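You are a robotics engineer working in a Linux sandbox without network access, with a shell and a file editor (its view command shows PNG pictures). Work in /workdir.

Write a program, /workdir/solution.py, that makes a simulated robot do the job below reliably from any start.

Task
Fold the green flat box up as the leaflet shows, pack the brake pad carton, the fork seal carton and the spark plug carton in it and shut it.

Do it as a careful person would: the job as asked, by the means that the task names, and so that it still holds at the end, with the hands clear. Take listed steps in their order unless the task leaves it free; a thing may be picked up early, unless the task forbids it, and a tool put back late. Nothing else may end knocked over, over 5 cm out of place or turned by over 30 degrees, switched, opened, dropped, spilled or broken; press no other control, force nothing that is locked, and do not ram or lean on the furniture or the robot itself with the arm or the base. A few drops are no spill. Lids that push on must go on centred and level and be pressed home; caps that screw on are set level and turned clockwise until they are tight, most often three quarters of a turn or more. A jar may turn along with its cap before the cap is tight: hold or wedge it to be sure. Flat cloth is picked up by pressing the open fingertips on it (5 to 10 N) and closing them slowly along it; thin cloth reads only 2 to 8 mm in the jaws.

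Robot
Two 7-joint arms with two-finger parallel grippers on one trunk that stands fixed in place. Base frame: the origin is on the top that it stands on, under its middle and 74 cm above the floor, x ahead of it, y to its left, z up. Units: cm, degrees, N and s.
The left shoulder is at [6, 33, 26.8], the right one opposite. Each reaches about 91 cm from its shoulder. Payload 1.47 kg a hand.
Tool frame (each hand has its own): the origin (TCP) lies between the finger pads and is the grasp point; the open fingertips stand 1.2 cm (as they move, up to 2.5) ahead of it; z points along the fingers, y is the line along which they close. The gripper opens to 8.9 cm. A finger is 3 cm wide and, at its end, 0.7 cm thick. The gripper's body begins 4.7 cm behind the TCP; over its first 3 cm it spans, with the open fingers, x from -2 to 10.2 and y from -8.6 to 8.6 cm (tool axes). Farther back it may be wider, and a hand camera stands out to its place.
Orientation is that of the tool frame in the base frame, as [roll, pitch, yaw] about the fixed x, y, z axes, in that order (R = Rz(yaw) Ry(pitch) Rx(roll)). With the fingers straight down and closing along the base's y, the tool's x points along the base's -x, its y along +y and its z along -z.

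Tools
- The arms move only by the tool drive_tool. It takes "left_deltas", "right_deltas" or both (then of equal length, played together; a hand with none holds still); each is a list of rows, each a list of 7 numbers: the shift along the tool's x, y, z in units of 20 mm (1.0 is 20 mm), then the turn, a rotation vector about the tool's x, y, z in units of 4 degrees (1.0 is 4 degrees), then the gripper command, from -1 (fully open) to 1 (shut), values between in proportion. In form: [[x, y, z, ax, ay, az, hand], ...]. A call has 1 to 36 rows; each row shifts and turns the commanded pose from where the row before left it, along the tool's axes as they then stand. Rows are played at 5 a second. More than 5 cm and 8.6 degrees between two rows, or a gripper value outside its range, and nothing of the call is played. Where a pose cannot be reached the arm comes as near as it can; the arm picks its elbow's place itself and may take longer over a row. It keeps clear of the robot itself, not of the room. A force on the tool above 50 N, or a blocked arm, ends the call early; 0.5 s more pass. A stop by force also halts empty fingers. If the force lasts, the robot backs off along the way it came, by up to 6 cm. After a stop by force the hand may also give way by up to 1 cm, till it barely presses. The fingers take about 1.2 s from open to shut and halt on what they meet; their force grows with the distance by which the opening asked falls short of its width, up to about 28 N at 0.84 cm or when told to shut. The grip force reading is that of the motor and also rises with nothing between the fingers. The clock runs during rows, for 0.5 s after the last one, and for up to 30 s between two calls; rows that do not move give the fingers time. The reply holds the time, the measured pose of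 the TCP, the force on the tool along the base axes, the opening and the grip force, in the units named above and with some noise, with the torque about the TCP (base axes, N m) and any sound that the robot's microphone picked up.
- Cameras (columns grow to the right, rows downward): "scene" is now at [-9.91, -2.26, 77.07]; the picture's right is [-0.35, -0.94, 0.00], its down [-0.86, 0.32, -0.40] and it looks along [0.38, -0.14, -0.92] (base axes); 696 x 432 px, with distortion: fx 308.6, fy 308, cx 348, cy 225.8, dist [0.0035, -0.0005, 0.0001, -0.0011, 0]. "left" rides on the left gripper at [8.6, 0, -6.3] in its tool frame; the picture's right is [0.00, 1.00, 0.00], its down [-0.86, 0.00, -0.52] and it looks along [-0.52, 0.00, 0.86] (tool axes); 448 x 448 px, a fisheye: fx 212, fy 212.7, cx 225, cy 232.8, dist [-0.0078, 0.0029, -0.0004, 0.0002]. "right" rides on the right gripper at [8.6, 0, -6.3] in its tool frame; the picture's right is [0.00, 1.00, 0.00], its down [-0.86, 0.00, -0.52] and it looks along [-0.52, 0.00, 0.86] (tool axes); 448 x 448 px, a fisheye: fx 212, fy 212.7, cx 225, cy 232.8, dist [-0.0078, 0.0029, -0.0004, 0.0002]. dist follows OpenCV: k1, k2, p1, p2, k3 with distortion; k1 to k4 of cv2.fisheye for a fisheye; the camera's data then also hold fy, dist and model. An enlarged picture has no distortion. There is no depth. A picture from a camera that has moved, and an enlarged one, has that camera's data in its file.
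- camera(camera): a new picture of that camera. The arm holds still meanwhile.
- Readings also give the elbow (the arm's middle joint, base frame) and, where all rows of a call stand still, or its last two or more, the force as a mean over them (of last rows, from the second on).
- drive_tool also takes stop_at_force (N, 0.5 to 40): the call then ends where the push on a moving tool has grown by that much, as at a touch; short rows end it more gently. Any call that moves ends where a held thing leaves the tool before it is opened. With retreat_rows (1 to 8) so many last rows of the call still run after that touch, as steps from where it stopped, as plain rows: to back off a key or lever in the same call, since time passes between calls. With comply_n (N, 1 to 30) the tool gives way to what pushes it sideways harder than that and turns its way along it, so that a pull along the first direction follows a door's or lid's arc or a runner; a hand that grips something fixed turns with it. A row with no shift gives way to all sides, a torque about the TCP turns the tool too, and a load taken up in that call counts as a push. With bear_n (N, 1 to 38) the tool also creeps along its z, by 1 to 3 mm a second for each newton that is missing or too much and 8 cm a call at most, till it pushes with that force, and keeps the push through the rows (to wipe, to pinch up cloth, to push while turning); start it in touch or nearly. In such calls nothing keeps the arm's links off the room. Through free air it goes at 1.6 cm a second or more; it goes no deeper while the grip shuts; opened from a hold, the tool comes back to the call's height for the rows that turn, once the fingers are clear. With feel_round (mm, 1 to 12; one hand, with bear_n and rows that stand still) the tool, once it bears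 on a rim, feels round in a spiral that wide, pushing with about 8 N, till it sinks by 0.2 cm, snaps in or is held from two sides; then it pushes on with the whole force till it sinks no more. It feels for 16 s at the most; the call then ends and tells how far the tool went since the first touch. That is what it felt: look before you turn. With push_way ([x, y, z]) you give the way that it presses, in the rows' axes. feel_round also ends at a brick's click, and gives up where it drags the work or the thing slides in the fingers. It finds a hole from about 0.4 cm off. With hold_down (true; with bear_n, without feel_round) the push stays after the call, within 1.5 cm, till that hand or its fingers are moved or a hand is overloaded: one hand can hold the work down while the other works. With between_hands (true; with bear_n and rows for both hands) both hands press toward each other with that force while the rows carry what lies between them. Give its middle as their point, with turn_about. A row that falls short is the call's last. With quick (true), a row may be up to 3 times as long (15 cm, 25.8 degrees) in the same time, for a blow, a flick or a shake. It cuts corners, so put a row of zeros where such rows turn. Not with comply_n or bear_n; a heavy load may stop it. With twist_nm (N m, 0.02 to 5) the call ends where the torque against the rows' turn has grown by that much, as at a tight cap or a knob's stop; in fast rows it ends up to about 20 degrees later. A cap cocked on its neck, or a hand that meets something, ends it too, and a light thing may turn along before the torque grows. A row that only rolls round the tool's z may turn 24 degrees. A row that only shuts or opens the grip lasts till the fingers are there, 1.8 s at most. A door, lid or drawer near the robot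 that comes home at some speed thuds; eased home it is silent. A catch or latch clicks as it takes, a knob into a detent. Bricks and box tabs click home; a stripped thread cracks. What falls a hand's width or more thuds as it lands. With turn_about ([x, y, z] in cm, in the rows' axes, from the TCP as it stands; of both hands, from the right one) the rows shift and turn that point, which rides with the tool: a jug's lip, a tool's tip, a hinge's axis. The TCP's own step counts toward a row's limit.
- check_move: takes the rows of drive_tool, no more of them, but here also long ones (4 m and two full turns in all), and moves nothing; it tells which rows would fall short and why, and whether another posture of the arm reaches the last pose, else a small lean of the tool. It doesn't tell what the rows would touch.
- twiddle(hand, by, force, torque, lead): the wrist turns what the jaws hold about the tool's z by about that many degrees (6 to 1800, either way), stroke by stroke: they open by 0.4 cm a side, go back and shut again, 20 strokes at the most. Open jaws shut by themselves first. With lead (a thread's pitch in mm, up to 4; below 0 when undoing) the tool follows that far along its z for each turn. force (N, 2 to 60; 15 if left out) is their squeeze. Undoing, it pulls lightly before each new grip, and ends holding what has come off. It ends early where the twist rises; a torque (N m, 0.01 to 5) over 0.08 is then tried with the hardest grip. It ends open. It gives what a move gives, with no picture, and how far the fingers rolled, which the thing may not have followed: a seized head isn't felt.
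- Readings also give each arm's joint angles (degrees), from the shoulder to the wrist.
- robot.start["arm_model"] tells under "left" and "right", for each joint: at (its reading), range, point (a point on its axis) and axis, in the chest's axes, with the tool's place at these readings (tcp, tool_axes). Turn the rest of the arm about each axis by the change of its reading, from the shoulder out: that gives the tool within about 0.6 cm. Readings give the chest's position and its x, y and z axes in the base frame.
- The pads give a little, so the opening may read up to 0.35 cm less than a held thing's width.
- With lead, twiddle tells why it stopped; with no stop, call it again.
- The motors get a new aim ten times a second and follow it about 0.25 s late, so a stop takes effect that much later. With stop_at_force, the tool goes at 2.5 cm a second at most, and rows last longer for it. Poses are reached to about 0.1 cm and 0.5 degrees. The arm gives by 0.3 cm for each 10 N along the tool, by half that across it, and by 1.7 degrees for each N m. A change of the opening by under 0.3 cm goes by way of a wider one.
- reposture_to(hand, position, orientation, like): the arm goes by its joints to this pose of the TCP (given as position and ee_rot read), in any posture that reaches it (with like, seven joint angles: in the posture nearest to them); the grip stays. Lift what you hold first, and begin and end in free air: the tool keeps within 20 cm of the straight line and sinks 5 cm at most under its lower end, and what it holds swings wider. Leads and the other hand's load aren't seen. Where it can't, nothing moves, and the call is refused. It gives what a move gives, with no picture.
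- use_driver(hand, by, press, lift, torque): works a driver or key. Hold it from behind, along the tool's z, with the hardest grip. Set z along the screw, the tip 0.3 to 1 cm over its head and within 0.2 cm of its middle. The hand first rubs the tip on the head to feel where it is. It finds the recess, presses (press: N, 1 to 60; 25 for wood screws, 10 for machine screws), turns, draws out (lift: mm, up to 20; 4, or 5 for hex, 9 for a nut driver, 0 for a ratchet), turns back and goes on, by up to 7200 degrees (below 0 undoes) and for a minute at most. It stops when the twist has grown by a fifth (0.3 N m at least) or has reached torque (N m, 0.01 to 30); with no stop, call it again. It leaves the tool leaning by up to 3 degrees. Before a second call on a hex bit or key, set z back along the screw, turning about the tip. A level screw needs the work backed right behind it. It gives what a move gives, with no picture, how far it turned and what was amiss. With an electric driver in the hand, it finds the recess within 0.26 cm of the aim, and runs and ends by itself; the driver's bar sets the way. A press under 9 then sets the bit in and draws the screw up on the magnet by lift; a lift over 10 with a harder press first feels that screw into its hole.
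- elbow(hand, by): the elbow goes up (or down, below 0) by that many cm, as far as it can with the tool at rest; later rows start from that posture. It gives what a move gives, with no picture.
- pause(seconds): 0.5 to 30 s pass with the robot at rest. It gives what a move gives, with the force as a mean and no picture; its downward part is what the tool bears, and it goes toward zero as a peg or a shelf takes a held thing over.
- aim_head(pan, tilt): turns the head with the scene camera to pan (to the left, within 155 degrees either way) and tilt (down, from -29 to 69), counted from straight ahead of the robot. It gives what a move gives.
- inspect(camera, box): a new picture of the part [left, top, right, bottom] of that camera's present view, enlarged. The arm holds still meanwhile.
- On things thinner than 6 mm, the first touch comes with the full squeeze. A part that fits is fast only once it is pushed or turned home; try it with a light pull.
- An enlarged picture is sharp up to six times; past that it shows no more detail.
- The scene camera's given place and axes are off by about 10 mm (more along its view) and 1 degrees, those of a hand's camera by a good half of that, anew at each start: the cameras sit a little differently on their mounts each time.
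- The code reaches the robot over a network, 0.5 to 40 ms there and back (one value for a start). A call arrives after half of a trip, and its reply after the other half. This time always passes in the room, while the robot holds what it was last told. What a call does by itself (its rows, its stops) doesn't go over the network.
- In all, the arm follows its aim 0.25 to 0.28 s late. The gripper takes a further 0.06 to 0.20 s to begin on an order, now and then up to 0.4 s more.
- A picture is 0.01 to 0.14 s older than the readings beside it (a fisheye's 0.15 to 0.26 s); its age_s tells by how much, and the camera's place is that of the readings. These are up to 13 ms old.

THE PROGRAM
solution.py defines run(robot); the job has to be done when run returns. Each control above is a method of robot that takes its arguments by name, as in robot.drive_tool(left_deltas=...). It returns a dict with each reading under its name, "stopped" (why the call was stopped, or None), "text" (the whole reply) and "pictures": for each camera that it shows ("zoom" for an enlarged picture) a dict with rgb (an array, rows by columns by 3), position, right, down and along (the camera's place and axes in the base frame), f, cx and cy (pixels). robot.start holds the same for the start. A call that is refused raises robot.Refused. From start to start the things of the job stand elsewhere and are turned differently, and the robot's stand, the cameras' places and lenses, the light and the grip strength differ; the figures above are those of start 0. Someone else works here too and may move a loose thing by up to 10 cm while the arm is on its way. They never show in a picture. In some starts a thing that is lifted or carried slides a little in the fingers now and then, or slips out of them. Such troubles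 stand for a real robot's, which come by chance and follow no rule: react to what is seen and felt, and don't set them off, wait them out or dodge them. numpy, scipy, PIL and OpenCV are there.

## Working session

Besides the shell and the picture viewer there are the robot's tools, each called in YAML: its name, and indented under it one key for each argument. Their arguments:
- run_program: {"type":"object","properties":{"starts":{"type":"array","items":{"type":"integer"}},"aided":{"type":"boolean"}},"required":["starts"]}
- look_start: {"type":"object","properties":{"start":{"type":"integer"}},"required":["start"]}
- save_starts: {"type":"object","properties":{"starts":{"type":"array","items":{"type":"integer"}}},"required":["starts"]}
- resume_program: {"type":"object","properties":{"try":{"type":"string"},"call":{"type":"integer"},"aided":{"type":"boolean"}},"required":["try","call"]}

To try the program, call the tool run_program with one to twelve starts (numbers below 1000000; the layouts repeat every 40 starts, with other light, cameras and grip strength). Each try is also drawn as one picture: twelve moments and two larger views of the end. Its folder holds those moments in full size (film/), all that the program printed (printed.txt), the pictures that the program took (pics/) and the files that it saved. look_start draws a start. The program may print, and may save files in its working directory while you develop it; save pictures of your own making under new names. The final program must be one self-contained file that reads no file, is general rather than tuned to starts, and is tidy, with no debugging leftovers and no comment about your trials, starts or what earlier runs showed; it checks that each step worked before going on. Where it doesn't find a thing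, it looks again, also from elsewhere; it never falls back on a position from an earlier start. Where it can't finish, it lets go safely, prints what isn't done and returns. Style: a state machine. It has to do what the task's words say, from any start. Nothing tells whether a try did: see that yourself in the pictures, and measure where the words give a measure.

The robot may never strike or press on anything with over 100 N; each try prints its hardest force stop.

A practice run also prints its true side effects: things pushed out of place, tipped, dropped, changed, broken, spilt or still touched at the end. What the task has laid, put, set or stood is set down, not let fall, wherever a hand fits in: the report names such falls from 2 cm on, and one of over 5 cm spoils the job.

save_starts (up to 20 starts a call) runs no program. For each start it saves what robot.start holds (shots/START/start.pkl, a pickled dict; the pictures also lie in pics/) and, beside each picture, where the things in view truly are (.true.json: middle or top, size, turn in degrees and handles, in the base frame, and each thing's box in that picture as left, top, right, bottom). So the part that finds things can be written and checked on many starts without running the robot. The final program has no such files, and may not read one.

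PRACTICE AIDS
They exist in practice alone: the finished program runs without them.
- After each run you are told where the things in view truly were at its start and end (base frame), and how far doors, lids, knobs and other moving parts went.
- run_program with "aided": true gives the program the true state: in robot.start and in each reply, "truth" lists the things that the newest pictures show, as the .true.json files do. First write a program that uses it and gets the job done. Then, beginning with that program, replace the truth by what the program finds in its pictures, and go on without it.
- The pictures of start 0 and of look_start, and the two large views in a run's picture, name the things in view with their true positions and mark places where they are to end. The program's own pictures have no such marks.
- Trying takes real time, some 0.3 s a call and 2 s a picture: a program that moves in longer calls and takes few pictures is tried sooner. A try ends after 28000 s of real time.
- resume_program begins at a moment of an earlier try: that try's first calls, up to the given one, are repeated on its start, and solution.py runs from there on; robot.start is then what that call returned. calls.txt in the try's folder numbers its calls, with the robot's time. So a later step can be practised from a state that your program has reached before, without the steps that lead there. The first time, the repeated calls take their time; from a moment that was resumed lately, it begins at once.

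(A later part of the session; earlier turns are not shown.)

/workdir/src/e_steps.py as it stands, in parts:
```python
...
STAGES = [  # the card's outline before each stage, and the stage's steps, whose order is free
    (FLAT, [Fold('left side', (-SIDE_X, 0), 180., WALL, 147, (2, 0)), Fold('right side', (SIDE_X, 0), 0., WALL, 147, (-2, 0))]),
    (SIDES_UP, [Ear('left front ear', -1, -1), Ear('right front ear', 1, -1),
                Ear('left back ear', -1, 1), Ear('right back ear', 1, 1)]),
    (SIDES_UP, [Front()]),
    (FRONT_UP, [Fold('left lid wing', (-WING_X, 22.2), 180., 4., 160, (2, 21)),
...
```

```bash
cd /workdir; cat src/f_plan.py src/g_job.py
```

```text
# ---------------------------------------------------------------- choosing places and postures

AMPLE = 4.      # more room than this is no better
NO_ROOM = -9.


def placed(places, pose):
    """A pose of the box frame in the base frame, for one place of the box or many."""
    position, rotation, width = pose
    return to_base(places, position), turn(UP, np.asarray(places)[..., 2]) @ rotation, width


def reach(body, hand, poses, swivel=0.):
    """The room that an arm leaves along poses, and its postures and balls there."""
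    postures, slack = body.arms[hand].follow(poses, swivel)
    balls = body.arms[hand].balls(postures)
    return np.minimum(slack, body.room.clearance(balls).min(0)), postures, balls


def hold_options(step, places, foot):
    """Attitudes for the hand that holds the card down: leaning away from the work, or towards its own arm."""
    away = places[:, 2] + step.away
    inward = wrap(azimuth(foot - to_base(places, step.hold)) - away)
    return [attitude(away + np.clip(inward, -swing, swing), lean, camera) for swing, lean, camera in
            ((45, 28, 180), (90, 45, 180), (0, 22, 90), (0, 22, -90), (75, 28, 90), (75, 28, -90))]


@dataclass
class Stance:
    """How the arms stand for a step, and the room that this leaves."""
    room: float = NO_ROOM
    worker: str = None
    variant: float = None
    posture: np.ndarray = None
    hold: np.ndarray = None
    hold_posture: np.ndarray = None


def stances(body, step, places, swivels=(0.,)):
    """The roomiest stance for a step at each place of the box."""
    best, room = [Stance()] * len(places), np.full(len(places), NO_ROOM)
    spot = None if step.hold is None else to_base(places, step.hold)
    for worker, variant, swivel in itertools.product(HANDS, step.variants, swivels):
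        held = len(step.keys(variant))
        keys = [placed(places, pose) for pose in step.keys(variant) + step.last_keys(variant)]
        far = np.array([norm((position - body.arms[worker].foot)[:, :2]) for position, _, _ in keys])
        near = np.flatnonzero((room < AMPLE) & (far.max(0) < 82) & (far.min(0) > 14))
        if not len(near):
            continue
        free, postures, balls = reach(body, worker, [(key[0][near], key[1][near]) for key in keys], swivel)
        if spot is None:
            for i, k in zip(near, range(len(near))):
                if free[k] > room[i]:
                    room[i], best[i] = free[k], Stance(free[k], worker, variant, postures[0, k])
            continue
        for rotation in hold_options(step, places, body.arms[OTHER[worker]].foot):
            ks = np.flatnonzero((free > np.maximum(room[near], -1)) & (room[near] < AMPLE))
            if not len(ks):
                break
            where = near[ks]
            poses = [fingers_at(spot[where] + UP * height, rotation[where]) for height in (CLEAR, 0)]
            left, holding, hold_balls = reach(body, OTHER[worker], poses, swivel)
            hand = from_base(places[where, None], hold_balls[1, :, 2:len(HAND_BALLS)])
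            rim = (distances(hand, RIM) - HAND_BALLS[2:, 3:]).min((-1, -2))
            left = np.min([left, free[ks], 2 * rim + 2, gap_between(balls[:held, ks], hold_balls[1]).min(0) + 1.5], 0)
            for j in np.flatnonzero(left > room[where]):
                room[where[j]] = left[j]
                best[where[j]] = Stance(left[j], worker, variant, postures[0, ks[j]], rotation[where[j]], holding[0, j])
    return best


def footing(room, outline, places, pressed=()):
    """How well the card lies at places: clear of everything, and on the table where it is pressed."""
    def spread(points):
        return to_base(places[:, None], np.array(points))
    pressed = [(x, y, 0) for x in (-7, 7) for y in (-6, 12)] + list(pressed)
    return np.min([room.distance(spread(outline)).min(1) + 1.5, room.inside(spread(outline)).min(1) + 14,
                   room.inside(spread(pressed)).min(1)], 0)


class Chart:
    """Places of the box on a grid: how well each step can be done at each, and the ways between them."""
    move_cost = 40.

    def __init__(self, body, yaw):
        self.body = body
        axes = np.arange(9, 70, 3.), np.arange(-69, 70, 3.), yaw + np.arange(-180, 180, 10.)
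        self.places = np.stack(np.meshgrid(*axes, indexing='ij'), -1).reshape(-1, 3)
        self.index = np.arange(len(self.places)).reshape([len(axis) for axis in axes])
        self.far = np.array([norm(self.places[:, :2] - arm.foot[:2]) for arm in body.arms.values()])
        self.footings = [footing(body.room, outline, self.places) for outline, _ in STAGES]
        self.costs = {step: self.rate(step, outline, free)
                      for (outline, steps), free in zip(STAGES, self.footings) for step in steps}

    def rate(self, step, outline, free):
        """The cost of doing a step at each place; every other place of the grid is looked at."""
        fit = np.flatnonzero((free > 1) & (self.far.max(0) < 95) & (np.indices(self.index.shape).sum(0).ravel() % 2 == 0))
        room = np.minimum(step_footing(self.body.room, step, outline, self.places[fit]), AMPLE)
        fit, room = fit[room > 1], room[room > 1]
        room = np.minimum(room, [stance.room for stance in stances(self.body, step, self.places[fit])])
        cost = np.full(len(self.places), np.inf)
        cost[fit] = np.where(room > 0, 8 * (AMPLE - room) ** 2, np.inf)
        return cost

    def links(self, stage, turning):
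        """Neighbouring places (from, to) and the cost of sliding the card between them."""
        toll = 1 + 4 * np.maximum(3 - self.footings[stage], 0) ** 2 + np.maximum(self.far.min(0) - 62, 0) ** 2
        index = self.index
        pairs = [(index[1:], index[:-1], 3), (index[:, 1:], index[:, :-1], 3),
                 (index[1:, 1:], index[:-1, :-1], 4.2), (index[1:, :-1], index[:-1, 1:], 4.2)]
        pairs += [(index, np.roll(index, 1, 2), 3)] * turning
        a, b, length = (np.concatenate([np.broadcast_to(pair[i], pair[0].shape).ravel() for pair in pairs]) for i in range(3))
        return np.r_[a, b], np.r_[b, a], np.tile(length * (toll[a] + toll[b]) / 4, 2)

    def nearest(self, place):
        return np.argmin(norm(self.places[:, :2] - place[:2]) + np.abs(wrap(self.places[:, 2] - place[2])))

    def plan(self, done, place):
        """The steps that remain, each with the places that lead to the one where it is done."""
        count = len(self.places)
        start = np.where(np.arange(count) == self.nearest(place), 0., np.inf)
        states, trail = {frozenset(done): start}, {}
        for stage, (_, steps) in enumerate(STAGES):
            for _ in set(steps) - set(done):
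                following = {}
                for state, cost in states.items():
                    a, b, length = self.links(stage, bool(state))
                    seeds = np.flatnonzero(np.isfinite(cost))
                    graph = sparse.csr_matrix((np.r_[length, cost[seeds] + self.move_cost],
                                               (np.r_[a, np.full(len(seeds), count)], np.r_[b, seeds])), (count + 1,) * 2)
                    moved, before = (part[:count] for part in dijkstra(graph, indices=count, return_predecessors=True))
                    for step in (step for step in steps if step not in state):
                        total = np.minimum(cost, moved) + self.costs[step]
                        trail.setdefault(state | {step}, []).append((total, step, cost <= moved, before))
                        following[state | {step}] = np.minimum(following.get(state | {step}, np.inf), total)
                states = following
        (state, cost), = states.items()
        if not np.isfinite(cost.min()):
            raise Trouble('there is no place on the table where the arms can do all the steps')
        plan, at = [], cost.argmin()
        while state in trail:
            _, step, stayed, before = min(trail[state], key=lambda option: option[0][at])
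            way = [at]
            while not stayed[at] and before[way[0]] != count:
                way.insert(0, before[way[0]])
            plan.insert(0, (step, self.places[way]))
            state, at = state - {step}, way[0]
        return plan


def step_footing(room, step, outline, places):
    pressed = list(step.grounded) + ([] if step.hold is None else [step.hold])
    return footing(room, outline, places, pressed)


def stepped(corners):
    """Places, close together, along straight moves between places."""
    way = [corners[0]]
    for corner in corners[1:]:
        change = np.r_[corner[:2] - way[-1][:2], wrap(corner[2] - way[-1][2])]
        count = int(max(norm(change[:2]) / 1.5, abs(change[2]) / 4)) + 1
        way += list(way[-1] + np.outer(np.arange(1, count + 1) / count, change))
    return np.array(way)


def straightened(room, outline, corners):
    """A way through places that leaves out the corners that it can."""
    kept, i = [corners[0]], 0
    while i < len(corners) - 1:
        for j in range(len(corners) - 1, i, -1):
            least = min(footing(room, outline, np.array(corners[i:j + 1])).min(), 3)
            if footing(room, outline, stepped([corners[i], corners[j]])).min() > least - 0.3:
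                break
        kept.append(corners[j])
        i = j
    return stepped(kept)


# ---------------------------------------------------------------- the job

@dataclass(eq=False)
class Carton:
    name: str
    size: tuple             # length, width and height
    berth: tuple            # where it goes on the box's floor, lengthwise along X
    place: np.ndarray = None
    packed: bool = False

    def outline(self):
        length, width, _ = self.size
        return to_base(self.place, mirrored([(length / 2, -width / 2), (length / 2, width / 2)], 0))


class Job:
    """A state machine: each state is a method that gives the next one."""
    patience = 8

    def __init__(self, robot):
        self.body = Body(robot)
        self.cartons = [Carton('fork seal carton', (5., 5., 2.), (-5.2, 2.6)),
                        Carton('spark plug carton', (8.8, 2.5, 2.3), (3.2, 3.8)),
                        Carton('brake pad carton', (7.8, 5., 2.2), (1.7, -2.5))]
        self.place = self.chart = self.agenda = self.stance = self.held = None
        self.slack, self.done, self.setbacks = np.zeros(3), [], 0

    def run(self):
        state = self.survey
        while state:
            try:
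                state = state()
            except (Trouble, self.body.robot.Refused) as trouble:
                print(f'{state.__name__}: {trouble}')
                state = self.recover if state not in (self.recover, self.finish) else None

    # ------------------------------------------------------------ states

    def plan(self):
        if sum(len(steps) for _, steps in STAGES) == len(self.done):
            return self.finish
        self.agenda = self.chart.plan(self.done, self.place)
        step, way = self.agenda[0]
        if len(way) == 1 and self.choose(step).room > 0.5:
            return self.clear_way if self.in_the_way() else self.fold
        return self.clear_way if self.in_the_way() else self.slide

    def clear_way(self):
        """Set a carton aside that lies where the card is going to be."""
        self.let_go()
        carton = self.in_the_way()[0]
        self.transfer(carton, self.parking(carton), 0.)
        return self.plan

    def slide(self):
        """Slide the card to where the next step is done: under shut fingers while flat, later by a side."""
        self.let_go()
        step, corners = self.agenda[0]
        body = self.body
        if not self.done:
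            corners = np.c_[corners[:, :2], np.full(len(corners), self.place[2])]
        outline = next(outline for outline, steps in STAGES if step in steps)
        hand, grip, postures, count = self.best_grip(straightened(body.room, outline, [self.place, *corners]))
        body.make_room(hand, postures)
        body.travel({hand: postures[0]})
        self.look([hand])
        way = straightened(body.room, outline, [self.place, *corners])[:count]
        poses = [placed(place, grip) for place in way]
        if self.done:
            body.move(hand, [(poses[0][0] + UP * 6, poses[0][1], 3.5), (*poses[0][:2], 3.5), poses[0]])
            body.move(hand, poses, 2)
            body.move(hand, [(None, None, 3.5)])
        else:
            self.bear_on(hand, poses[0], 11)
            for leg in np.array_split(np.diff(way, axis=0), len(way) // 8 + 1):
                body.shift(hand, leg.sum(0) * [1, 1, 0], 1.2)
                body.press(hand, [(-UP, 11)])
        body.rise(hand)
        self.place = way[-1]
        self.look([hand])
        return self.plan

    def fold(self):
        """Do the next step of the leaflet."""
        step = self.agenda[0][0]
        if step.hold is None:
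            return self.pack
        if not self.stay_for(step):
            self.let_go()
            self.stance = stance = self.choose(step)
            holder = OTHER[stance.worker]
            self.body.travel({holder: stance.hold_posture, stance.worker: stance.posture})
            planned = self.place
            self.look(HANDS)
            if norm(self.place[:2] - planned[:2]) > 2 or abs(wrap(self.place[2] - planned[2])) > 5:
                return self.plan
            self.bear_on(holder, fingers_at(to_base(self.place, step.hold), stance.hold), step.weight,
                         -step.brace * heading(self.place[2] + step.away))
            self.held = holder, step.hold
        self.slack = np.zeros(3)
        step.perform(self)
        self.check(step)
        self.done.append(step)
        return self.plan

    def pack(self):
        self.let_go()
        for carton in self.cartons:
            if not carton.packed:
                spot = to_base(self.place, vec(*carton.berth, 0))
                carton.packed = self.transfer(carton, [vec(*spot[:2], self.place[2])], CARD)
                return self.pack
        self.done.append(self.agenda[0][0])
        return self.plan

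    def recover(self):
        self.let_go()
        self.setbacks += 1
        if self.setbacks > self.patience:
            return self.finish
        return self.plan

    def finish(self):
        self.let_go()
        for _, steps in STAGES:
            for step in steps:
                if step not in self.done:
                    print('not done:', step.name)
        return None

    # ------------------------------------------------------------ hands on the card

    def choose(self, step):
        return stances(self.body, step, self.place[None], (0., 25., -25.))[0]

    def stay_for(self, step):
        """Bring the working hand to the next step while the other keeps its hold, if there is room for that."""
        if not self.held or norm(self.held[1] - step.hold) > 5.1:
            return False
        body, holder = self.body, self.held[0]
        worker, best = OTHER[holder], Stance()
        for variant, swivel in itertools.product(step.variants, (0., 25., -25.)):
            room, postures, balls = reach(body, worker, [placed(self.place, pose) for pose in step.keys(variant)], swivel)
            room = min(room, gap_between(balls, body.arms[holder].balls(body.joints(holder))).min() + 1.5)
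            if room > best.room:
                best = Stance(room, worker, variant, postures[0])
        route = best.room > 2 and body.route(worker, best.posture, body.joints(holder))
        if not route:
            return False
        for posture in route:
            body.swing(worker, posture)
        self.stance = best
        return self.weigh(holder, step.weight, -step.brace * heading(self.place[2] + step.away))

    def bear_on(self, hand, pose, force, brace=np.zeros(2)):
        """Set shut fingers on the card and press it on the table, pushing aside with no more than the brace."""
        position, rotation, _ = pose
        position = position + UP * (np.abs(rotation[2, :2]) @ [1.5, TIP])
        self.body.move(hand, [(position + UP * CLEAR, rotation, 0.), (position + UP * 0.6, None, None)])
        self.body.shift(hand, self.body.lag(hand) - 1.1 * UP, 0.2)
        if not self.weigh(hand, force, brace):
            raise Trouble('the card is not where it was seen')

    def weigh(self, hand, force, brace):
        self.body.press(hand, [(-UP, force), (heading(0.), brace[0]), (heading(90.), brace[1])])
        return self.body.force(hand)[2] > 0.7 * force

    def let_go(self):
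        for hand in sorted(HANDS, key=lambda hand: bool(self.held) and hand == self.held[0]):
            self.body.rise(hand)
        self.held = None

    def withdraw(self):
        """Draw the holding hand back along its fingers, and on out of the working hand's way."""
        body, holder = self.body, self.held[0]
        self.held = None
        body.shift(holder, -12 * body.aim[holder][1][:, 2], 2)
        for posture in body.route(holder, body.home(holder), body.joints(OTHER[holder])) or []:
            body.swing(holder, posture)

    def approach(self, poses, step=3.):
        """Bring the working hand through free air, and note by how much it falls short there."""
        self.work(poses, step)
        self.slack = self.body.lag(self.stance.worker)

    def work(self, poses, step=1.):
        """Move the working hand through poses of the box frame."""
        poses = [placed(self.place, pose) for pose in poses]
        self.body.move(self.stance.worker, [(position + self.slack, *rest) for position, *rest in poses], step)

    def tip(self):
        """The middle between the working hand's fingertips, in the box frame."""
        position, rotation = self.body.pose(self.stance.worker)
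        return from_base(self.place, position + rotation[:, 2] * finger_length(self.body.opening(self.stance.worker)))

    def best_grip(self, way):
        """The hand, grip and posture that take the card farthest along a way, and how far that is."""
        best = (0, 0), None
        for hand, arm in self.body.arms.items():
            if self.done:
                sides = [np.sign(step.crease[0]) for step in self.done[:2]]
                grips = [fingers_at(vec(side * (SIDE_X + 0.2), y, 2.6), attitude(towards, lean, 180))
                         for side in sides for y in (3, -3) for towards in (90, -90) for lean in (0, 25)]
            else:
                inward = azimuth(arm.foot - way[0] * [1, 1, 0]) - way[0][2]
                grips = [fingers_at(vec(0, 6, CARD), attitude(inward, lean, camera))
                         for lean in (0, 25) for camera in (180, 90, -90)]
            for grip, spin in itertools.product(grips, (0, 360, -360)):
                poses = [placed(way[0], (grip[0] + UP * CLEAR, *grip[1:]))] + [placed(place, grip) for place in way[::2]]
                start = arm.guess(*poses[0][:2]) + spin * np.eye(7)[6]
                if abs(start[6]) > 340:
                    continue
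                rooms, postures = [], []
                for pose in poses:
                    (start,), slack = arm.follow([pose], q=start)
                    postures.append(start)
                    rooms.append(min(slack, self.body.room.clearance(arm.balls(start))))
                    if rooms[-1] < 0.5:
                        break
                count = len(way) if rooms[-1] >= 0.5 else 2 * len(rooms) - 5
                merit = count, min(min(rooms), AMPLE) - abs(postures[0][6] - self.body.joints(hand)[6]) / 200
                if count > 1 and merit > best[0]:
                    best = merit, (hand, grip, np.array(postures), count + 4 * (count == len(way)))
        if best[1] is None:
            raise Trouble('no arm can slide the box on')
        return best[1]

    # ------------------------------------------------------------ cartons

    def swept(self):
        """Points of the table that the card, or the fingers beside it, are going to pass over."""
        points, place = [], self.place
        for step, corners in self.agenda:
            outline = next(outline for outline, steps in STAGES if step in steps)
            way = straightened(self.body.room, outline, [place, *corners])
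            points.append(to_base(way[::2, None], np.r_[outline, outline * 0.6, outline * 0.2]).reshape(-1, 3))
            points.append(to_base(way[-1], np.array([outline[0], *step.grounded])))
            place = corners[-1]
        return np.concatenate(points)[:, :2]

    def in_the_way(self):
        swept = self.swept()
        return [carton for carton in self.cartons if not carton.packed and distances(carton.outline()[:, :2], swept).min() < 3]

    def parking(self, carton):
        """Free places for a carton, from which it can be packed later; the best come first."""
        body = self.body
        step, corners = next(entry for entry in self.agenda if entry[0].hold is None)
        packer = stances(body, step, corners[-1:])[0].worker
        spots = np.stack(np.meshgrid(np.arange(12, 70, 3.), np.arange(-81, 82, 3.), [0.]), -1).reshape(-1, 3)
        others = np.array([other.place[:2] for other in self.cartons if other is not carton])
        far = norm(spots - body.arms[packer].foot)
        room = np.min([body.room.inside(spots) - 6, body.room.distance(spots + UP) - 10, far - 24, 64 - far,
                       distances(spots[:, :2], self.swept()).min(1) - 9, distances(spots[:, :2], others).min(1) - 13], 0)
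        order = np.argsort(norm(spots[:, :2] - carton.place[:2]) - 8 * np.minimum(room, 3))
        return [vec(*spots[i, :2], yaw) for i in order if room[i] > -2 for yaw in (carton.place[2], carton.place[2] + 90)][:120]

    def grasps(self, carton, place, level):
        """Poses that hold a carton across its width."""
        length, width, _ = carton.size
        sides = (0, 180) if length - width > 1 else (0, 90, 180, 270)
        return [placed(place, fingers_at(vec(0, 0, level + 0.45 + 1.5 * sin(lean)), attitude(side, lean, 180), width))
                for lean in (0, 20) for side in sides]

    def carriage(self, carton, goals, level):
        """The hand and the grasp that take a carton to the first of the goals that can be reached."""
        def room(hand, pose):
            free, postures, _ = reach(self.body, hand, [(pose[0] + UP * (CLEAR + 3), pose[1]), pose])
            return min(free, AMPLE), postures
        others = np.concatenate([other.outline() for other in self.cartons if other is not carton])[:, :2]
        picks = []
        for hand in HANDS:
            for i, pose in enumerate(self.grasps(carton, carton.place, 0)):
                fingers = pose[0] + np.outer([-1, 1], pose[1][:, 1]) * (pose[2] / 2 + 2)
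                free, posture = room(hand, pose)
                free = min(free, 2 * distances(fingers[:, :2], others).min() - 2) - abs(pose[1][2, 0]) * 3
                picks.append((free, hand, i, posture))
        for least in (2, 0, -2):
            for goal in goals:
                for free, hand, i, posture in sorted(picks, key=lambda pick: -pick[0]):
                    if free < least:
                        break
                    for flip in (0, 180):
                        free, arrival = room(hand, self.grasps(carton, goal + [0, 0, flip], level)[i])
                        if free >= least:
                            return hand, i, posture, goal + [0, 0, flip], arrival
        raise Trouble(f'no arm can take the {carton.name} where it has to go')

    def transfer(self, carton, goals, level):
        """Pick a carton up and set it down at one of the goals; tells whether it was still where it had been seen."""
        body, width = self.body, carton.size[1]
        hand, i, posture, goal, arrival = self.carriage(carton, goals, level)
        body.make_room(hand, np.r_[posture, arrival])
        body.travel({hand: posture[0]})
        for height, allowed in ((3.5, 3), (0.6, 1.5)):
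            known = carton.place
            self.look_at(carton, hand)
            if norm(carton.place[:2] - known[:2]) > allowed or abs(carton.place[2] - known[2]) > 20:
                return False
            position, rotation, _ = self.grasps(carton, carton.place, 0)[i]
            body.move(hand, [(position + UP * 3.5, rotation, width + 2.8), (position + UP * height, None, None)])
        body.move(hand, [(position + body.lag(hand), None, width + 1.4), (None, None, 0.)], carrying=True)
        if abs(body.opening(hand) - width) > 0.7:
            raise Trouble(f'the {carton.name} is not in the fingers')
        body.rise(hand, CLEAR + 3)
        self.log_weight(hand)
        body.travel({hand: arrival[0]})
        position, rotation, _ = self.grasps(carton, goal, level)[i]
        body.move(hand, [(position + UP * 8, rotation, None), (position + UP, None, None)], carrying=True)
        body.shift(hand, body.lag(hand) - 1.1 * UP, 0.5, carrying=True)
        body.move(hand, [(None, None, width + 0.8), (None, None, None)])
        body.rise(hand)
        carton.place = goal
        return True
```

```bash
cd /workdir; cat dev/devjob.py dev/mkr.py dev/mk.sh dev/fake.py dev/rooms.py dev/truth.py dev/cam.py dev/mont.py dev/tplan.py; cat dev/r1.py | cut -c1-300
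```

```text
import pickle,time
T0=time.time()
np.set_printoptions(precision=2, suppress=True, linewidth=220)
ALL=[s for _,ss in STAGES for s in ss]
def short(n): return ''.join(w[0] for w in n.split()).upper()
class Dev(Job):
    last={}; n=0; MAXCALLS=900; MAXTIME=2000; rep=[]; patience=0; START=0; DONE=[]; PLAN=None; STOP=None; LEAF=None
    def __init__(s,robot):
        super().__init__(robot); s.T={}; s.note(robot.start); call=s.body.call; s.shots=[]
        def c(tool,**k):
            r=call(tool,**k); s.note(r); s.n+=1
            if s.n>s.MAXCALLS or time.time()-T0>s.MAXTIME: raise SystemExit('too many calls')
            if r.get('stopped'): print('   STOP',r['stopped'][11:85])
            for l in r['text'].split('\n'):
                if any(w in l for w in ('sound','click','heard','thud')): print('   SOUND',l[:100])
            if r.get('pictures'):
                pickle.dump(dict(pictures=r['pictures'],truth=dict(s.T),now=r.get('truth'),reading={k:v for k,v in s.body.reading.items() if k not in('pictures','truth')},done=[x.name for x in s.done]),open(f'shot{len(s.shots):03d}.pkl','wb')); s.shots.append(0)
            return r
        s.body.call=c
    def note(s,r):
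        for t in r.get('truth') or []: s.T[t['name']]=t
    def at(s,n): t=s.T[n]; return vec(*t['centre'][:2],t['yaw'])
    def survey(s):
        s.done=[x for n in s.DONE for x in ALL if short(x.name)==n]
        s.body.room=dev_room(s.START,s.body,s.LEAF)
        if s.done or 'green flat box' not in s.T:
            for h in ('scene','left','right'): s.body.call('camera',camera=h)
        s.place=s.at('green flat box')
        for c in s.cartons:
            c.place=s.at(c.name) if c.name in s.T else vec(*s.CARTONS[c.name])
            c.packed='C' in s.DONE
        if s.PLAN:
            class Fixed:
                def plan(_,done,place):
                    out=[]
                    for n,way in s.PLAN:
                        x=next(x for x in ALL if short(x.name)==n)
                        if x in done: continue
                        way=np.array(way,float)
                        if not out and norm(way[-1,:2]-place[:2])<2.5 and abs(wrap(way[-1,2]-place[2]))<6: way=way[-1:]
                        out.append((x,way))
                    return out
            s.chart=Fixed()
        else: s.chart=Chart(s.body,s.place[2])
        return s.plan
    def plan(s):
        if s.done and short(s.done[-1].name)==s.STOP: return None
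        n=super().plan(); s.rep=s.rep+[(n.__name__,len(s.done))]
        if s.rep.count(s.rep[-1])>4: raise SystemExit('loop')
        print(f"t{s.body.reading['clock']:.0f} #{s.n} ==",n.__name__,s.agenda[0][0].name if s.agenda else '',s.place); return n
    def look(s,hands):
        for h in hands: s.body.call('camera',camera=h)
        p=s.at('green flat box'); s.place=vec(*p[:2],s.place[2]+wrap(p[2]-s.place[2]))
    def look_at(s,c,h):
        s.body.call('camera',camera=h); p=s.at(c.name); c.place=vec(*p[:2],c.place[2]+wrap(p[2]-c.place[2]))
    def check(s,step): pass
    def log_weight(s,h): s.body.call('pause',seconds=1.5); print('   weight',s.body.force(h))
    def angles(s):
        b=s.T['green flat box']
        return f"d{from_base(s.place,vec(*b['centre']))[:2].round(1)} t{b['tilt']} "+' '.join(f"{short(n[15:])}={t['now']:.0f}" for n,t in sorted(s.T.items()) if 'now' in t and abs(t['now']-s.last.get(n,0))>1.5 and not s.last.update({n:t['now']}))
    def log(s,tag):
        h=s.stance.worker; R=turn(UP,-s.place[2])
        print(re.sub(r'\.(?=[ \]])| +(?= )|(?<=\[) ','',f"  {tag:8s} t{s.body.reading['clock']:.0f} {h[0]} tip{s.tip().round(1)} F{(R@s.body.force(h)).round(0)} H{(R@s.body.force(OTHER[h])).round(0)} w{s.body.opening(h):.1f} | "+s.angles()))

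def ticket(tag):
    import os
    for i in range(99):
        try: os.mkdir(f'/tmp/ticket_{tag}_{i}'); return i
        except FileExistsError: pass
"""python dev/mkr.py 'extra code' START... : writes dev/r1.py with the fixed plans of these starts"""
import sys; sys.path.insert(0,'/workdir/dev'); import truth
out='PLANS={}\n'
for i in map(int,sys.argv[2:]):
    T=truth.things(i); leaf=T['box leaflet']['centre'][:2] if 'box leaflet' in T else None
    cart={n:T[n]['centre'][:2]+[T[n]['yaw']] for n in T if n.endswith('carton')}
    out+=open(f'/tmp/plan{i}.py').read()+f"PLANS[{i}]=({T['green flat box']['centre'][:2]},{leaf},{cart},PLAN)\n"
out+='''def run(robot):
    box=next((t['centre'][:2] for t in robot.start['truth'] if t['name']=='green flat box'),[0,0])
    Dev.START=min(PLANS,key=lambda i:norm(vec(*PLANS[i][0])-box)); Dev.patience=2
'''+'\n'.join('    '+l for l in sys.argv[1].split('\n'))+'''
    _,Dev.LEAF,Dev.CARTONS,Dev.PLAN=PLANS[Dev.START]
    Dev(robot).run()
'''
open('/workdir/dev/r1.py','w').write(out)
#!/bin/bash
cd /workdir; cat src/a_head.py src/b_arm.py src/c_body.py src/e_steps.py src/f_plan.py src/g_job.py dev/rooms.py dev/devjob.py dev/$1.py > solution.py; python -m py_compile solution.py
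"""Kinematic dry run of the whole state machine: python dev/fake.py START..."""
import sys,time,os,pickle; sys.path.insert(0,'/workdir/dev')
import truth
exec(''.join(open(f'/workdir/src/{n}.py').read() for n in('a_head','b_arm','c_body','e_steps','f_plan','g_job'))+open('/workdir/dev/rooms.py').read())
np.set_printoptions(precision=0,suppress=True,linewidth=200)
def short(n): return ''.join(w[0] for w in n.split()).upper()
class Fake:
    class Refused(Exception): pass
    def __init__(s,i):
        s.start=truth.start(i); s.arms={h:Arm(s.start,h) for h in HANDS}; s.q={h:np.array(s.start[h+'_joint angles'],float) for h in HANDS}
        s.aim={h:s.arms[h].frames(s.q[h])[:2] for h in HANDS}; s.w={h:8.9 for h in HANDS}; s.t=0; s.worst=[]; s.tag=''; s.grasp=None; s.n=0
    def reply(s):
        r={'stopped':None,'clock':s.t}; s.n+=1
        for h in HANDS:
            p,R=s.arms[h].frames(s.q[h])[:2]
            r.update({h+'_position':p,h+'_ee_rot':Rotation.from_matrix(R).as_euler('xyz',degrees=True),h+'_force':[0,0,20],h+'_gripper_width':max(s.w[h],s.grasp or 0),h+'_joint angles':s.q[h]})
        return r
    def check(s,h,miss=0):
        b=s.arms[h].balls(s.q[h]); g=gap_between(b,s.arms[OTHER[h]].balls(s.q[OTHER[h]])); c=s.room.clearance(b)
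        lim=np.minimum(s.q[h]-s.arms[h].low,s.arms[h].high-s.q[h]).min()
        if g<-1.5 or c<-0.5 or miss>0.3 or lim<0: s.worst.append((s.tag,h,round(float(g),1),round(float(c),1),round(float(miss),1),round(float(lim))))
    def reposture_to(s,hand,position,orientation,like):
        like=np.array(like); d=np.abs(like-s.q[hand]).max(); s.t+=1+d/45
        for q in np.linspace(s.q[hand],like,6)[1:]: s.q[hand]=q; s.check(hand)
        s.aim[hand]=s.arms[hand].frames(like)[:2]; return s.reply()
    def drive_tool(s,left_deltas=None,right_deltas=None,**k):
        for h,rows in (('left',left_deltas),('right',right_deltas)):
            for j,r in enumerate(rows or []):
                p,R=s.aim[h]; assert norm(np.array(r[:3]))*2<=5 and norm(np.array(r[3:6]))*4<=8.6
                s.aim[h]=p+R@np.array(r[:3])*2,R@Rotation.from_rotvec(np.array(r[3:6])*4,degrees=True).as_matrix(); s.w[h]=(1-r[6])*4.45
                if j%3==2 or j==len(rows)-1: s.q[h],miss=s.arms[h].solve(*s.aim[h],s.q[h]); s.check(h,miss)
                s.t+=0.2
        s.t+=0.5; return s.reply()
    def pause(s,seconds): s.t+=seconds; return s.reply()
class Dry(Job):
    patience=0
    def survey(s):
        i=s.i; T=truth.things(i); at=lambda n:vec(*T[n]['centre'][:2],T[n]['yaw'])
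        s.body.room=s.body.robot.room=dev_room(i,s.body,T['box leaflet']['centre'][:2] if 'box leaflet' in T else None)
        s.place=at('green flat box'); s.body.press=lambda *a,**k:True
        for c in s.cartons: c.place=at(c.name)
        f=f'/tmp/chart{i}.pkl'; t=time.time()
        if os.path.exists(f):
            d=pickle.load(open(f,'rb')); ch=Chart.__new__(Chart); ch.__dict__=d; ch.body=s.body; ch.costs={x:d['costs'][x.name] for _,ss in STAGES for x in ss}
        else:
            ch=Chart(s.body,s.place[2]); pickle.dump({**ch.__dict__,'body':None,'costs':{x.name:c for x,c in ch.costs.items()}},open(f,'wb'))
        s.chart=ch; s.out=f'start {i} {s.place} chart {time.time()-t:.0f}s:'; s.k=0; return s.plan
    def plan(s):
        n=super().plan(); s.k+=1; assert s.k<40,s.out
        s.body.robot.tag=n.__name__+' '+short(s.agenda[0][0].name)
        if n==s.fold: s.out+=' '+short(s.agenda[0][0].name)
        elif n==s.slide: s.out+=f' ->{s.agenda[0][1][-1]}'
        return n
    def transfer(s,c,goals,level):
        s.body.robot.grasp=c.size[1]; r=super().transfer(c,goals,level); s.body.robot.grasp=None
        if not level: s.out+=f' {c.name[0]}{c.place[:2]}'
        return r
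    def bear_on(s,*a): s.out+='.'; super().bear_on(*a)
    def look(s,hands): pass
    def look_at(s,c,h): pass
    def check(s,step): pass
    def log(s,t): pass
    def log_weight(s,h): pass
def bite(self,job):
    job.approach([self.pose(job.stance.variant, self.length + 1.2, z, 0) for z in (0.7,)]); job.body.robot.t+=12; return 99
Fold.bite=bite; Fold.resisted=lambda *a:True
if __name__=='__main__':
  for i in map(int,sys.argv[1:]):
    t=time.time(); r=Fake(i); j=Dry(r); j.i=i; j.run()
    w={}
    for x in r.worst: w[x[:2]]=min(w.get(x[:2],x),x,key=lambda y:min(y[2],y[3],-y[4],y[5]))
    print(j.out,f'| done {len(j.done)} robot {r.t:.0f}s calls {r.n} cpu {time.time()-t:.0f}s',list(w.values()),flush=True)
def dev_room(i,body,leaf=None):
    feet=[a.foot for a in body.arms.values()]
    if i in (0,11,23,25): return Room(-45.,vec(-100,-25),vec(62,55),vec(56,2.9,-45),feet)
    if i in (7,9): return Room(90.,vec(-100,-54),vec(58,26),vec(-13,30,90),feet)
    if i in (15,16,19,24,27,31,36): return Room(90.,vec(-100,-47),vec(42,30),vec(-19,14,90),feet)
    if i==12: return Room(45.,vec(-60,-32),vec(105,48),vec(33,77,45),feet)
    return Room(-45.,vec(-70,-25),vec(90,55),vec(*(leaf or (68,-12)),-45),feet)
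import json,pickle,numpy as np
def things(i):
    T={}
    for c in ['scene','left','right']:
        for t in json.load(open(f'/workdir/shots/{i}/pics/000_{c}.true.json'))['things']: T[t['name']]=t
    return T
def start(i): return pickle.load(open(f'/workdir/shots/{i}/start.pkl','rb'))
def Rz(a):
    a=np.radians(a); c,s=np.cos(a),np.sin(a); return np.array([[c,-s,0],[s,c,0],[0,0,1]])
import numpy as np, cv2, json
from PIL import Image
def load(path):
    p=json.load(open(path[:-4]+'.json')); p['rgb']=np.array(Image.open(path).convert('RGB')); return p
def project(p,P):
    P=np.asarray(P,float)-np.array(p['position'])
    x=P@np.array(p['right']); y=P@np.array(p['down']); z=P@np.array(p['along'])
    f=p['f']; fy=p.get('fy',f)
    if p.get('model')=='fisheye':
        r=np.hypot(x,y); th=np.arctan2(r,z); k=p['dist']
        td=th*(1+k[0]*th**2+k[1]*th**4+k[2]*th**6+k[3]*th**8); s=td/np.maximum(r,1e-9)
        u,v=x*s,y*s; ok=th<1.1
    else:
        ok=z>1; z=np.maximum(z,1e-3); u,v=x/z,y/z
        if 'dist' in p:
            k1,k2,p1,p2,k3=p['dist']; r2=u*u+v*v; ok&=r2<3; g=1+k1*r2+k2*r2**2+k3*r2**3
            u,v=u*g+2*p1*u*v+p2*(r2+2*u*u), v*g+p1*(r2+2*v*v)+2*p2*u*v
    return np.stack([p['cx']+f*u,p['cy']+fy*v],-1),ok
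def ortho(p,c,yaw,xr,yr,res,z=0.):
    xs=np.arange(xr[0],xr[1],res); ys=np.arange(yr[1],yr[0],-res)
    X,Y=np.meshgrid(xs,ys); a=np.radians(yaw)
    P=np.stack([c[0]+X*np.cos(a)-Y*np.sin(a),c[1]+X*np.sin(a)+Y*np.cos(a),X*0+z],-1)
    uv,ok=project(p,P); uv[~ok]=-10
    return cv2.remap(p['rgb'],uv[...,0].astype('f4'),uv[...,1].astype('f4'),cv2.INTER_CUBIC)
import sys
from PIL import Image, ImageDraw
def mont(files, out, cols=3, size=None, labels=None):
    ims=[Image.open(f).convert('RGB') if isinstance(f,str) else f for f in files]
    if size: ims=[i.resize(size, Image.LANCZOS) for i in ims]
    w=max(i.width for i in ims); h=max(i.height for i in ims)
    rows=(len(ims)+cols-1)//cols
    M=Image.new('RGB',(w*cols,h*rows))
    for k,i in enumerate(ims):
        M.paste(i,((k%cols)*w,(k//cols)*h))
        if labels: ImageDraw.Draw(M).text(((k%cols)*w+3,(k//cols)*h+3),str(labels[k]),fill=(255,255,0))
    M.save(out)
if __name__=='__main__':
    mont(sys.argv[3:],sys.argv[1],int(sys.argv[2]),labels=[f.split('/')[-1] for f in sys.argv[3:]])
import sys,time; sys.path.insert(0,'/workdir/dev')
import truth
exec(''.join(open(f'/workdir/src/{n}.py').read() for n in('a_head','b_arm','c_body','e_steps','f_plan'))+open('/workdir/dev/rooms.py').read())
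np.set_printoptions(precision=0,suppress=True,linewidth=200)
class R: pass
for i in map(int,sys.argv[1:]):
    r=R(); r.start=truth.start(i); T=truth.things(i); b=Body(r); b.room=dev_room(i,b,T['box leaflet']['centre'][:2] if 'box leaflet' in T else None)
    t=time.time(); box=T['green flat box']; ch=Chart(b,box['yaw']); t1=time.time()
    try: pl=ch.plan([],vec(*box['centre'][:2],box['yaw']))
    except Trouble as e: print(i,e,{s.name:int(np.isfinite(c).sum()) for s,c in ch.costs.items()}); continue
    o=f"start {i} {box['centre'][:2]} {box['yaw']} {t1-t:.0f}s {time.time()-t1:.0f}s"
    for s,way in pl:
        st=stances(b,s,way[-1:])[0]
        if len(way)>1: o+=f'\n   -> {way[-1]} ({len(way)})'
        o+=f" {''.join(w[0] for w in s.name.split()).upper()}:{st.worker[0]}{st.room:.1f}"
    print(o,flush=True)
    open(f'/tmp/plan{i}.py','w').write('PLAN='+repr([(''.join(w[0] for w in s.name.split()).upper(),way.tolist()) for s,way in pl])+'\n')
PLANS={}
PLAN=[('RS', [[45.0, -57.0, -42.0], [45.0, -54.0, -42.0], [45.0, -51.0, -42.0], [42.0, -48.0, -42.0], [39.0, -45.0, -42.0], [36.0, -42.0, -42.0]]), ('LS', [[36.0, -42.0, -42.0], [36.0, -42.0, -52.0], [36.0, -42.0, -62.0], [36.0, -42.0, -72.0], [36.0, -42.0, -82.0]]), ('RFE', [[36.0, -42.0, -82.0]]),
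PLANS[8]=([45.3, -57.2],[75.3, -17.6],{'brake pad carton': [38.1, -23.2, 88.0], 'fork seal carton': [49.4, -25.4, -25.0], 'spark plug carton': [31.3, -40.5, 74.0]},PLAN)
def run(robot):
    box=next((t['centre'][:2] for t in robot.start['truth'] if t['name']=='green flat box'),[0,0])
    Dev.START=min(PLANS,key=lambda i:norm(vec(*PLANS[i][0])-box)); Dev.patience=2
    Dev.DONE='RS RFE RBE'.split(); Dev.STOP='FW'
    Dev.best_grip_=Dev.best_grip
    _,Dev.LEAF,Dev.CARTONS,Dev.PLAN=PLANS[Dev.START]
    Dev(robot).run()
```

```bash
cd /workdir; python - <<'E'
s=open('src/g_job.py').read()
s=s.replace("sides = [np.sign(step.crease[0]) for step in self.done[:2]]","sides = [np.sign(step.crease[0]) for step in STAGES[0][1] if step in self.done]")
open('src/g_job.py','w').write(s)
E
python dev/mkr.py "Dev.DONE='RS RFE RBE'.split(); Dev.STOP='FW'" 8; dev/mk.sh r1
```

```text
(no output)
```

resume_program:
  try: "047_start8"
  call: 213
  aided: true

```text
start 8: the program ran to its end; ended at 406 s after 61 calls; force stops 3, the hardest at 52 N; side effects: order pads was dropped, not set down; brake pad carton was let fall 8 cm into its place; picture: runs/051_start8/film.png
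truly, at the start (base frame, cm): green flat box middle [45.3, -57.2, 0.2], turned -42.0 degrees; brake pad carton middle [38.1, -23.2, 1.1], turned 88.0 degrees; green flat box inside top [45.4, -57.1, 0.3], turned -42.0 degrees; fork seal carton middle [49.4, -25.4, 1.0], turned -25.0 degrees; spark plug carton middle [31.3, -40.5, 1.2], turned 74.0 degrees; green flat box inner wall middle [34.6, -69.1, 0.2], turned to 0.0 degrees (shut 90.0, open 0.0); green flat box left front ear middle [29.2, -57.1, 0.2], turned to -0.0 degrees (shut 90.0, open 0.0); green flat box wall top middle [36.4, -67.1, 0.2], turned to -0.0 degrees (shut 90.0, open 0.0); green flat box front wall middle [38.2, -65.1, 0.2], turned to -0.0 degrees (shut 90.0, open 0.0); box leaflet middle [75.3, -17.6, 13.3], turned -45.0 degrees; green flat box left lid wing middle [51.1, -34.3, 0.2], turned to 0.0 degrees (shut 90.0, open 0.0); green flat box left side middle [36.3, -49.1, 0.2], turned to 0.0 degrees (shut 90.0, open 0.0); green flat box right front ear middle [47.0, -73.3, 0.2], turned to -0.0 degrees (shut 90.0, open 0.0); green flat box left back ear middle [43.4, -41.3, 0.2], turned to 0.0 degrees (shut 90.0, open 0.0); green flat box lid flap middle [65.6, -34.8, 0.2], turned to 0.0 degrees (shut 90.0, open 0.0)
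truly, at the end (base frame, cm): green flat box middle [36.4, -42.2, 0.2], turned -83.0 degrees; brake pad carton middle [36.4, -23.0, 1.1], turned 74.0 degrees; green flat box inside top [36.6, -42.2, 0.3], turned -83.0 degrees; fork seal carton middle [44.9, 3.2, 1.0], turned 153.0 degrees; spark plug carton middle [20.9, 3.0, 1.2], turned 74.0 degrees; green flat box right side middle [37.7, -52.1, 2.5], turned to 81.5 degrees (shut 90.0, open 0.0); green flat box left side middle [34.9, -30.3, 0.6], turned to 9.8 degrees (shut 90.0, open 0.0); green flat box right back ear middle [45.5, -48.4, 2.9], turned to 82.3 degrees (shut 90.0, open 0.0); green flat box right front ear middle [29.2, -50.3, 3.0], turned to 82.4 degrees (shut 90.0, open 0.0); green flat box back wall middle [46.9, -40.8, 0.2], turned to -0.0 degrees (shut 90.0, open 0.0); green flat box left back ear middle [45.3, -28.9, 0.6], turned to 0.3 degrees (shut 90.0, open 0.0); green flat box front wall middle [26.0, -43.6, 0.2], turned to 0.0 degrees (shut 90.0, open 0.0); green flat box left front ear middle [24.2, -31.7, 0.6], turned to 0.3 degrees (shut 90.0, open 0.0); green flat box wall top middle [23.2, -43.9, 0.2], turned to 0.2 degrees (shut 90.0, open 0.0); green flat box inner wall middle [20.6, -44.3, 0.2], turned to -0.0 degrees (shut 90.0, open 0.0); green flat box lid middle [56.9, -39.5, 0.2], turned to 0.0 degrees (shut 90.0, open 0.0)
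truly, parts that move: green flat box inner wall turns from 90 (shut) to 0 (open) degrees: 0 at the start, 0 to 0 on the way, -0 at the end; green flat box left front ear turns from 90 (shut) to 0 (open) degrees: -0 at the start, -0 to 0.3 on the way, 0.3 at the end; green flat box wall top turns from 90 (shut) to 0 (open) degrees: -0 at the start, -0 to 0.2 on the way, 0.2 at the end; green flat box front wall turns from 90 (shut) to 0 (open) degrees: -0 at the start, -0 to -0 on the way, 0 at the end; green flat box left lid wing turns from 90 (shut) to 0 (open) degrees: 0 at the start, 0 to 0 on the way, 0 at the end; green flat box left side turns from 90 (shut) to 0 (open) degrees: 0 at the start, 0 to 9.8 on the way, 9.8 at the end; green flat box right front ear turns from 90 (shut) to 0 (open) degrees: -0 at the start, -0 to 82.4 on the way, 82.4 at the end; green flat box left back ear turns from 90 (shut) to 0 (open) degrees: 0 at the start, 0 to 0.3 on the way, 0.3 at the end
t336 #3 == clear_way left side [ 36.3 -42.2 -82. ]
   STOP row 4 (left hand): the held thing left the tool; the commanded pose is now
   weight [0.5 0.  0.3]
t361 #20 == fold left side [ 36.3 -42.2 -82. ]
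   STOP row 3 (left hand): the force on the tool passed its limit at 50 N (the rea
fold: stopped in row 3 (left hand): the force on the tool passed its limit at 50 N (the readings are from after the stop); the commanded pose is now the measured one
t379 #34 == fold left side [ 36.3 -42.2 -82. ]
   STOP row 3 (left hand): the force on the tool passed its limit at 50 N (the rea
fold: stopped in row 3 (left hand): the force on the tool passed its limit at 50 N (the readings are from after the stop); the commanded pose is now the measured one
t392 #48 == fold left side [ 36.3 -42.2 -82. ]
   STOP row 10 (left hand): the force on the tool passed its limit at 52 N (the re
fold: stopped in row 10 (left hand): the force on the tool passed its limit at 52 N (the readings are from after the stop); the commanded pose is now the measured one
not done: left side
not done: left front ear
not done: left back ear
not done: front wall
not done: left lid wing
not done: right lid wing
not done: lid flap
not done: cartons
not done: lid
```

```bash
cd /workdir; ls runs/051_start8 runs/051_start8/film runs/051_start8/pics; cut -c1-260 runs/051_start8/calls.txt | tail -62
```

```text
runs/051_start8:
calls.txt
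film
film.png
pics
printed.txt
shot000.pkl
shot001.pkl
shot002.pkl
shot003.pkl
shot004.pkl
shot005.pkl
shot006.pkl
shot007.pkl
shot008.pkl
shot009.pkl
shot010.pkl
solution.py

runs/051_start8/film:
00_334s.png
01_334s.png
02_336s.png
03_336s.png
04_355s.png
05_355s.png
06_376s.png
07_376s.png
08_396s.png
09_396s.png
10_406s.png
11_406s.png

runs/051_start8/pics:
252_scene.json
252_scene.png
253_left.json
253_left.png
254_right.json
254_right.png
258_left.json
258_left.png
260_left.json
260_left.png
275_left.json
275_left.png
276_right.json
276_right.png
290_left.json
290_left.png
291_right.json
291_right.png
303_left.json
303_left.png
304_right.json
304_right.png
213 335.5 s drive_tool
214 335.6 s camera
215 335.6 s camera
216 335.7 s camera
217 337.7 s drive_tool
218 339.6 s reposture_to
219 341.0 s reposture_to
220 341.1 s camera
221 343.0 s drive_tool
222 343.1 s camera
223 344.0 s drive_tool
224 346.6 s drive_tool
225 348.9 s drive_tool
226 349.6 s drive_tool
227 350.4 s drive_tool
228 352.4 s pause
229 354.7 s reposture_to
230 356.2 s drive_tool
231 357.4 s drive_tool
232 360.1 s drive_tool
233 361.3 s drive_tool
234 364.6 s reposture_to
235 366.9 s reposture_to
236 367.0 s camera
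237 367.0 s camera
238 368.4 s drive_tool
239 370.1 s drive_tool
240 370.9 s drive_tool
241 371.6 s drive_tool
242 372.4 s drive_tool
243 373.1 s drive_tool
244 375.5 s drive_tool
245 376.8 s drive_tool
246 378.0 s drive_tool
247 379.1 s drive_tool
248 380.9 s reposture_to
249 381.7 s reposture_to
250 381.8 s camera
251 381.8 s camera
252 383.1 s drive_tool
253 384.9 s drive_tool
254 385.6 s drive_tool
255 386.4 s drive_tool
256 387.1 s drive_tool
257 387.9 s drive_tool
258 388.6 s drive_tool
259 390.0 s drive_tool
260 391.3 s drive_tool
261 392.4 s drive_tool
262 394.2 s reposture_to
263 394.2 s camera
264 394.3 s camera
265 395.8 s drive_tool
266 397.6 s drive_tool
267 398.3 s drive_tool
268 399.1 s drive_tool
269 399.8 s drive_tool
270 400.6 s drive_tool
271 401.7 s drive_tool
272 404.1 s drive_tool
273 405.3 s drive_tool
274 406.4 s drive_tool
```

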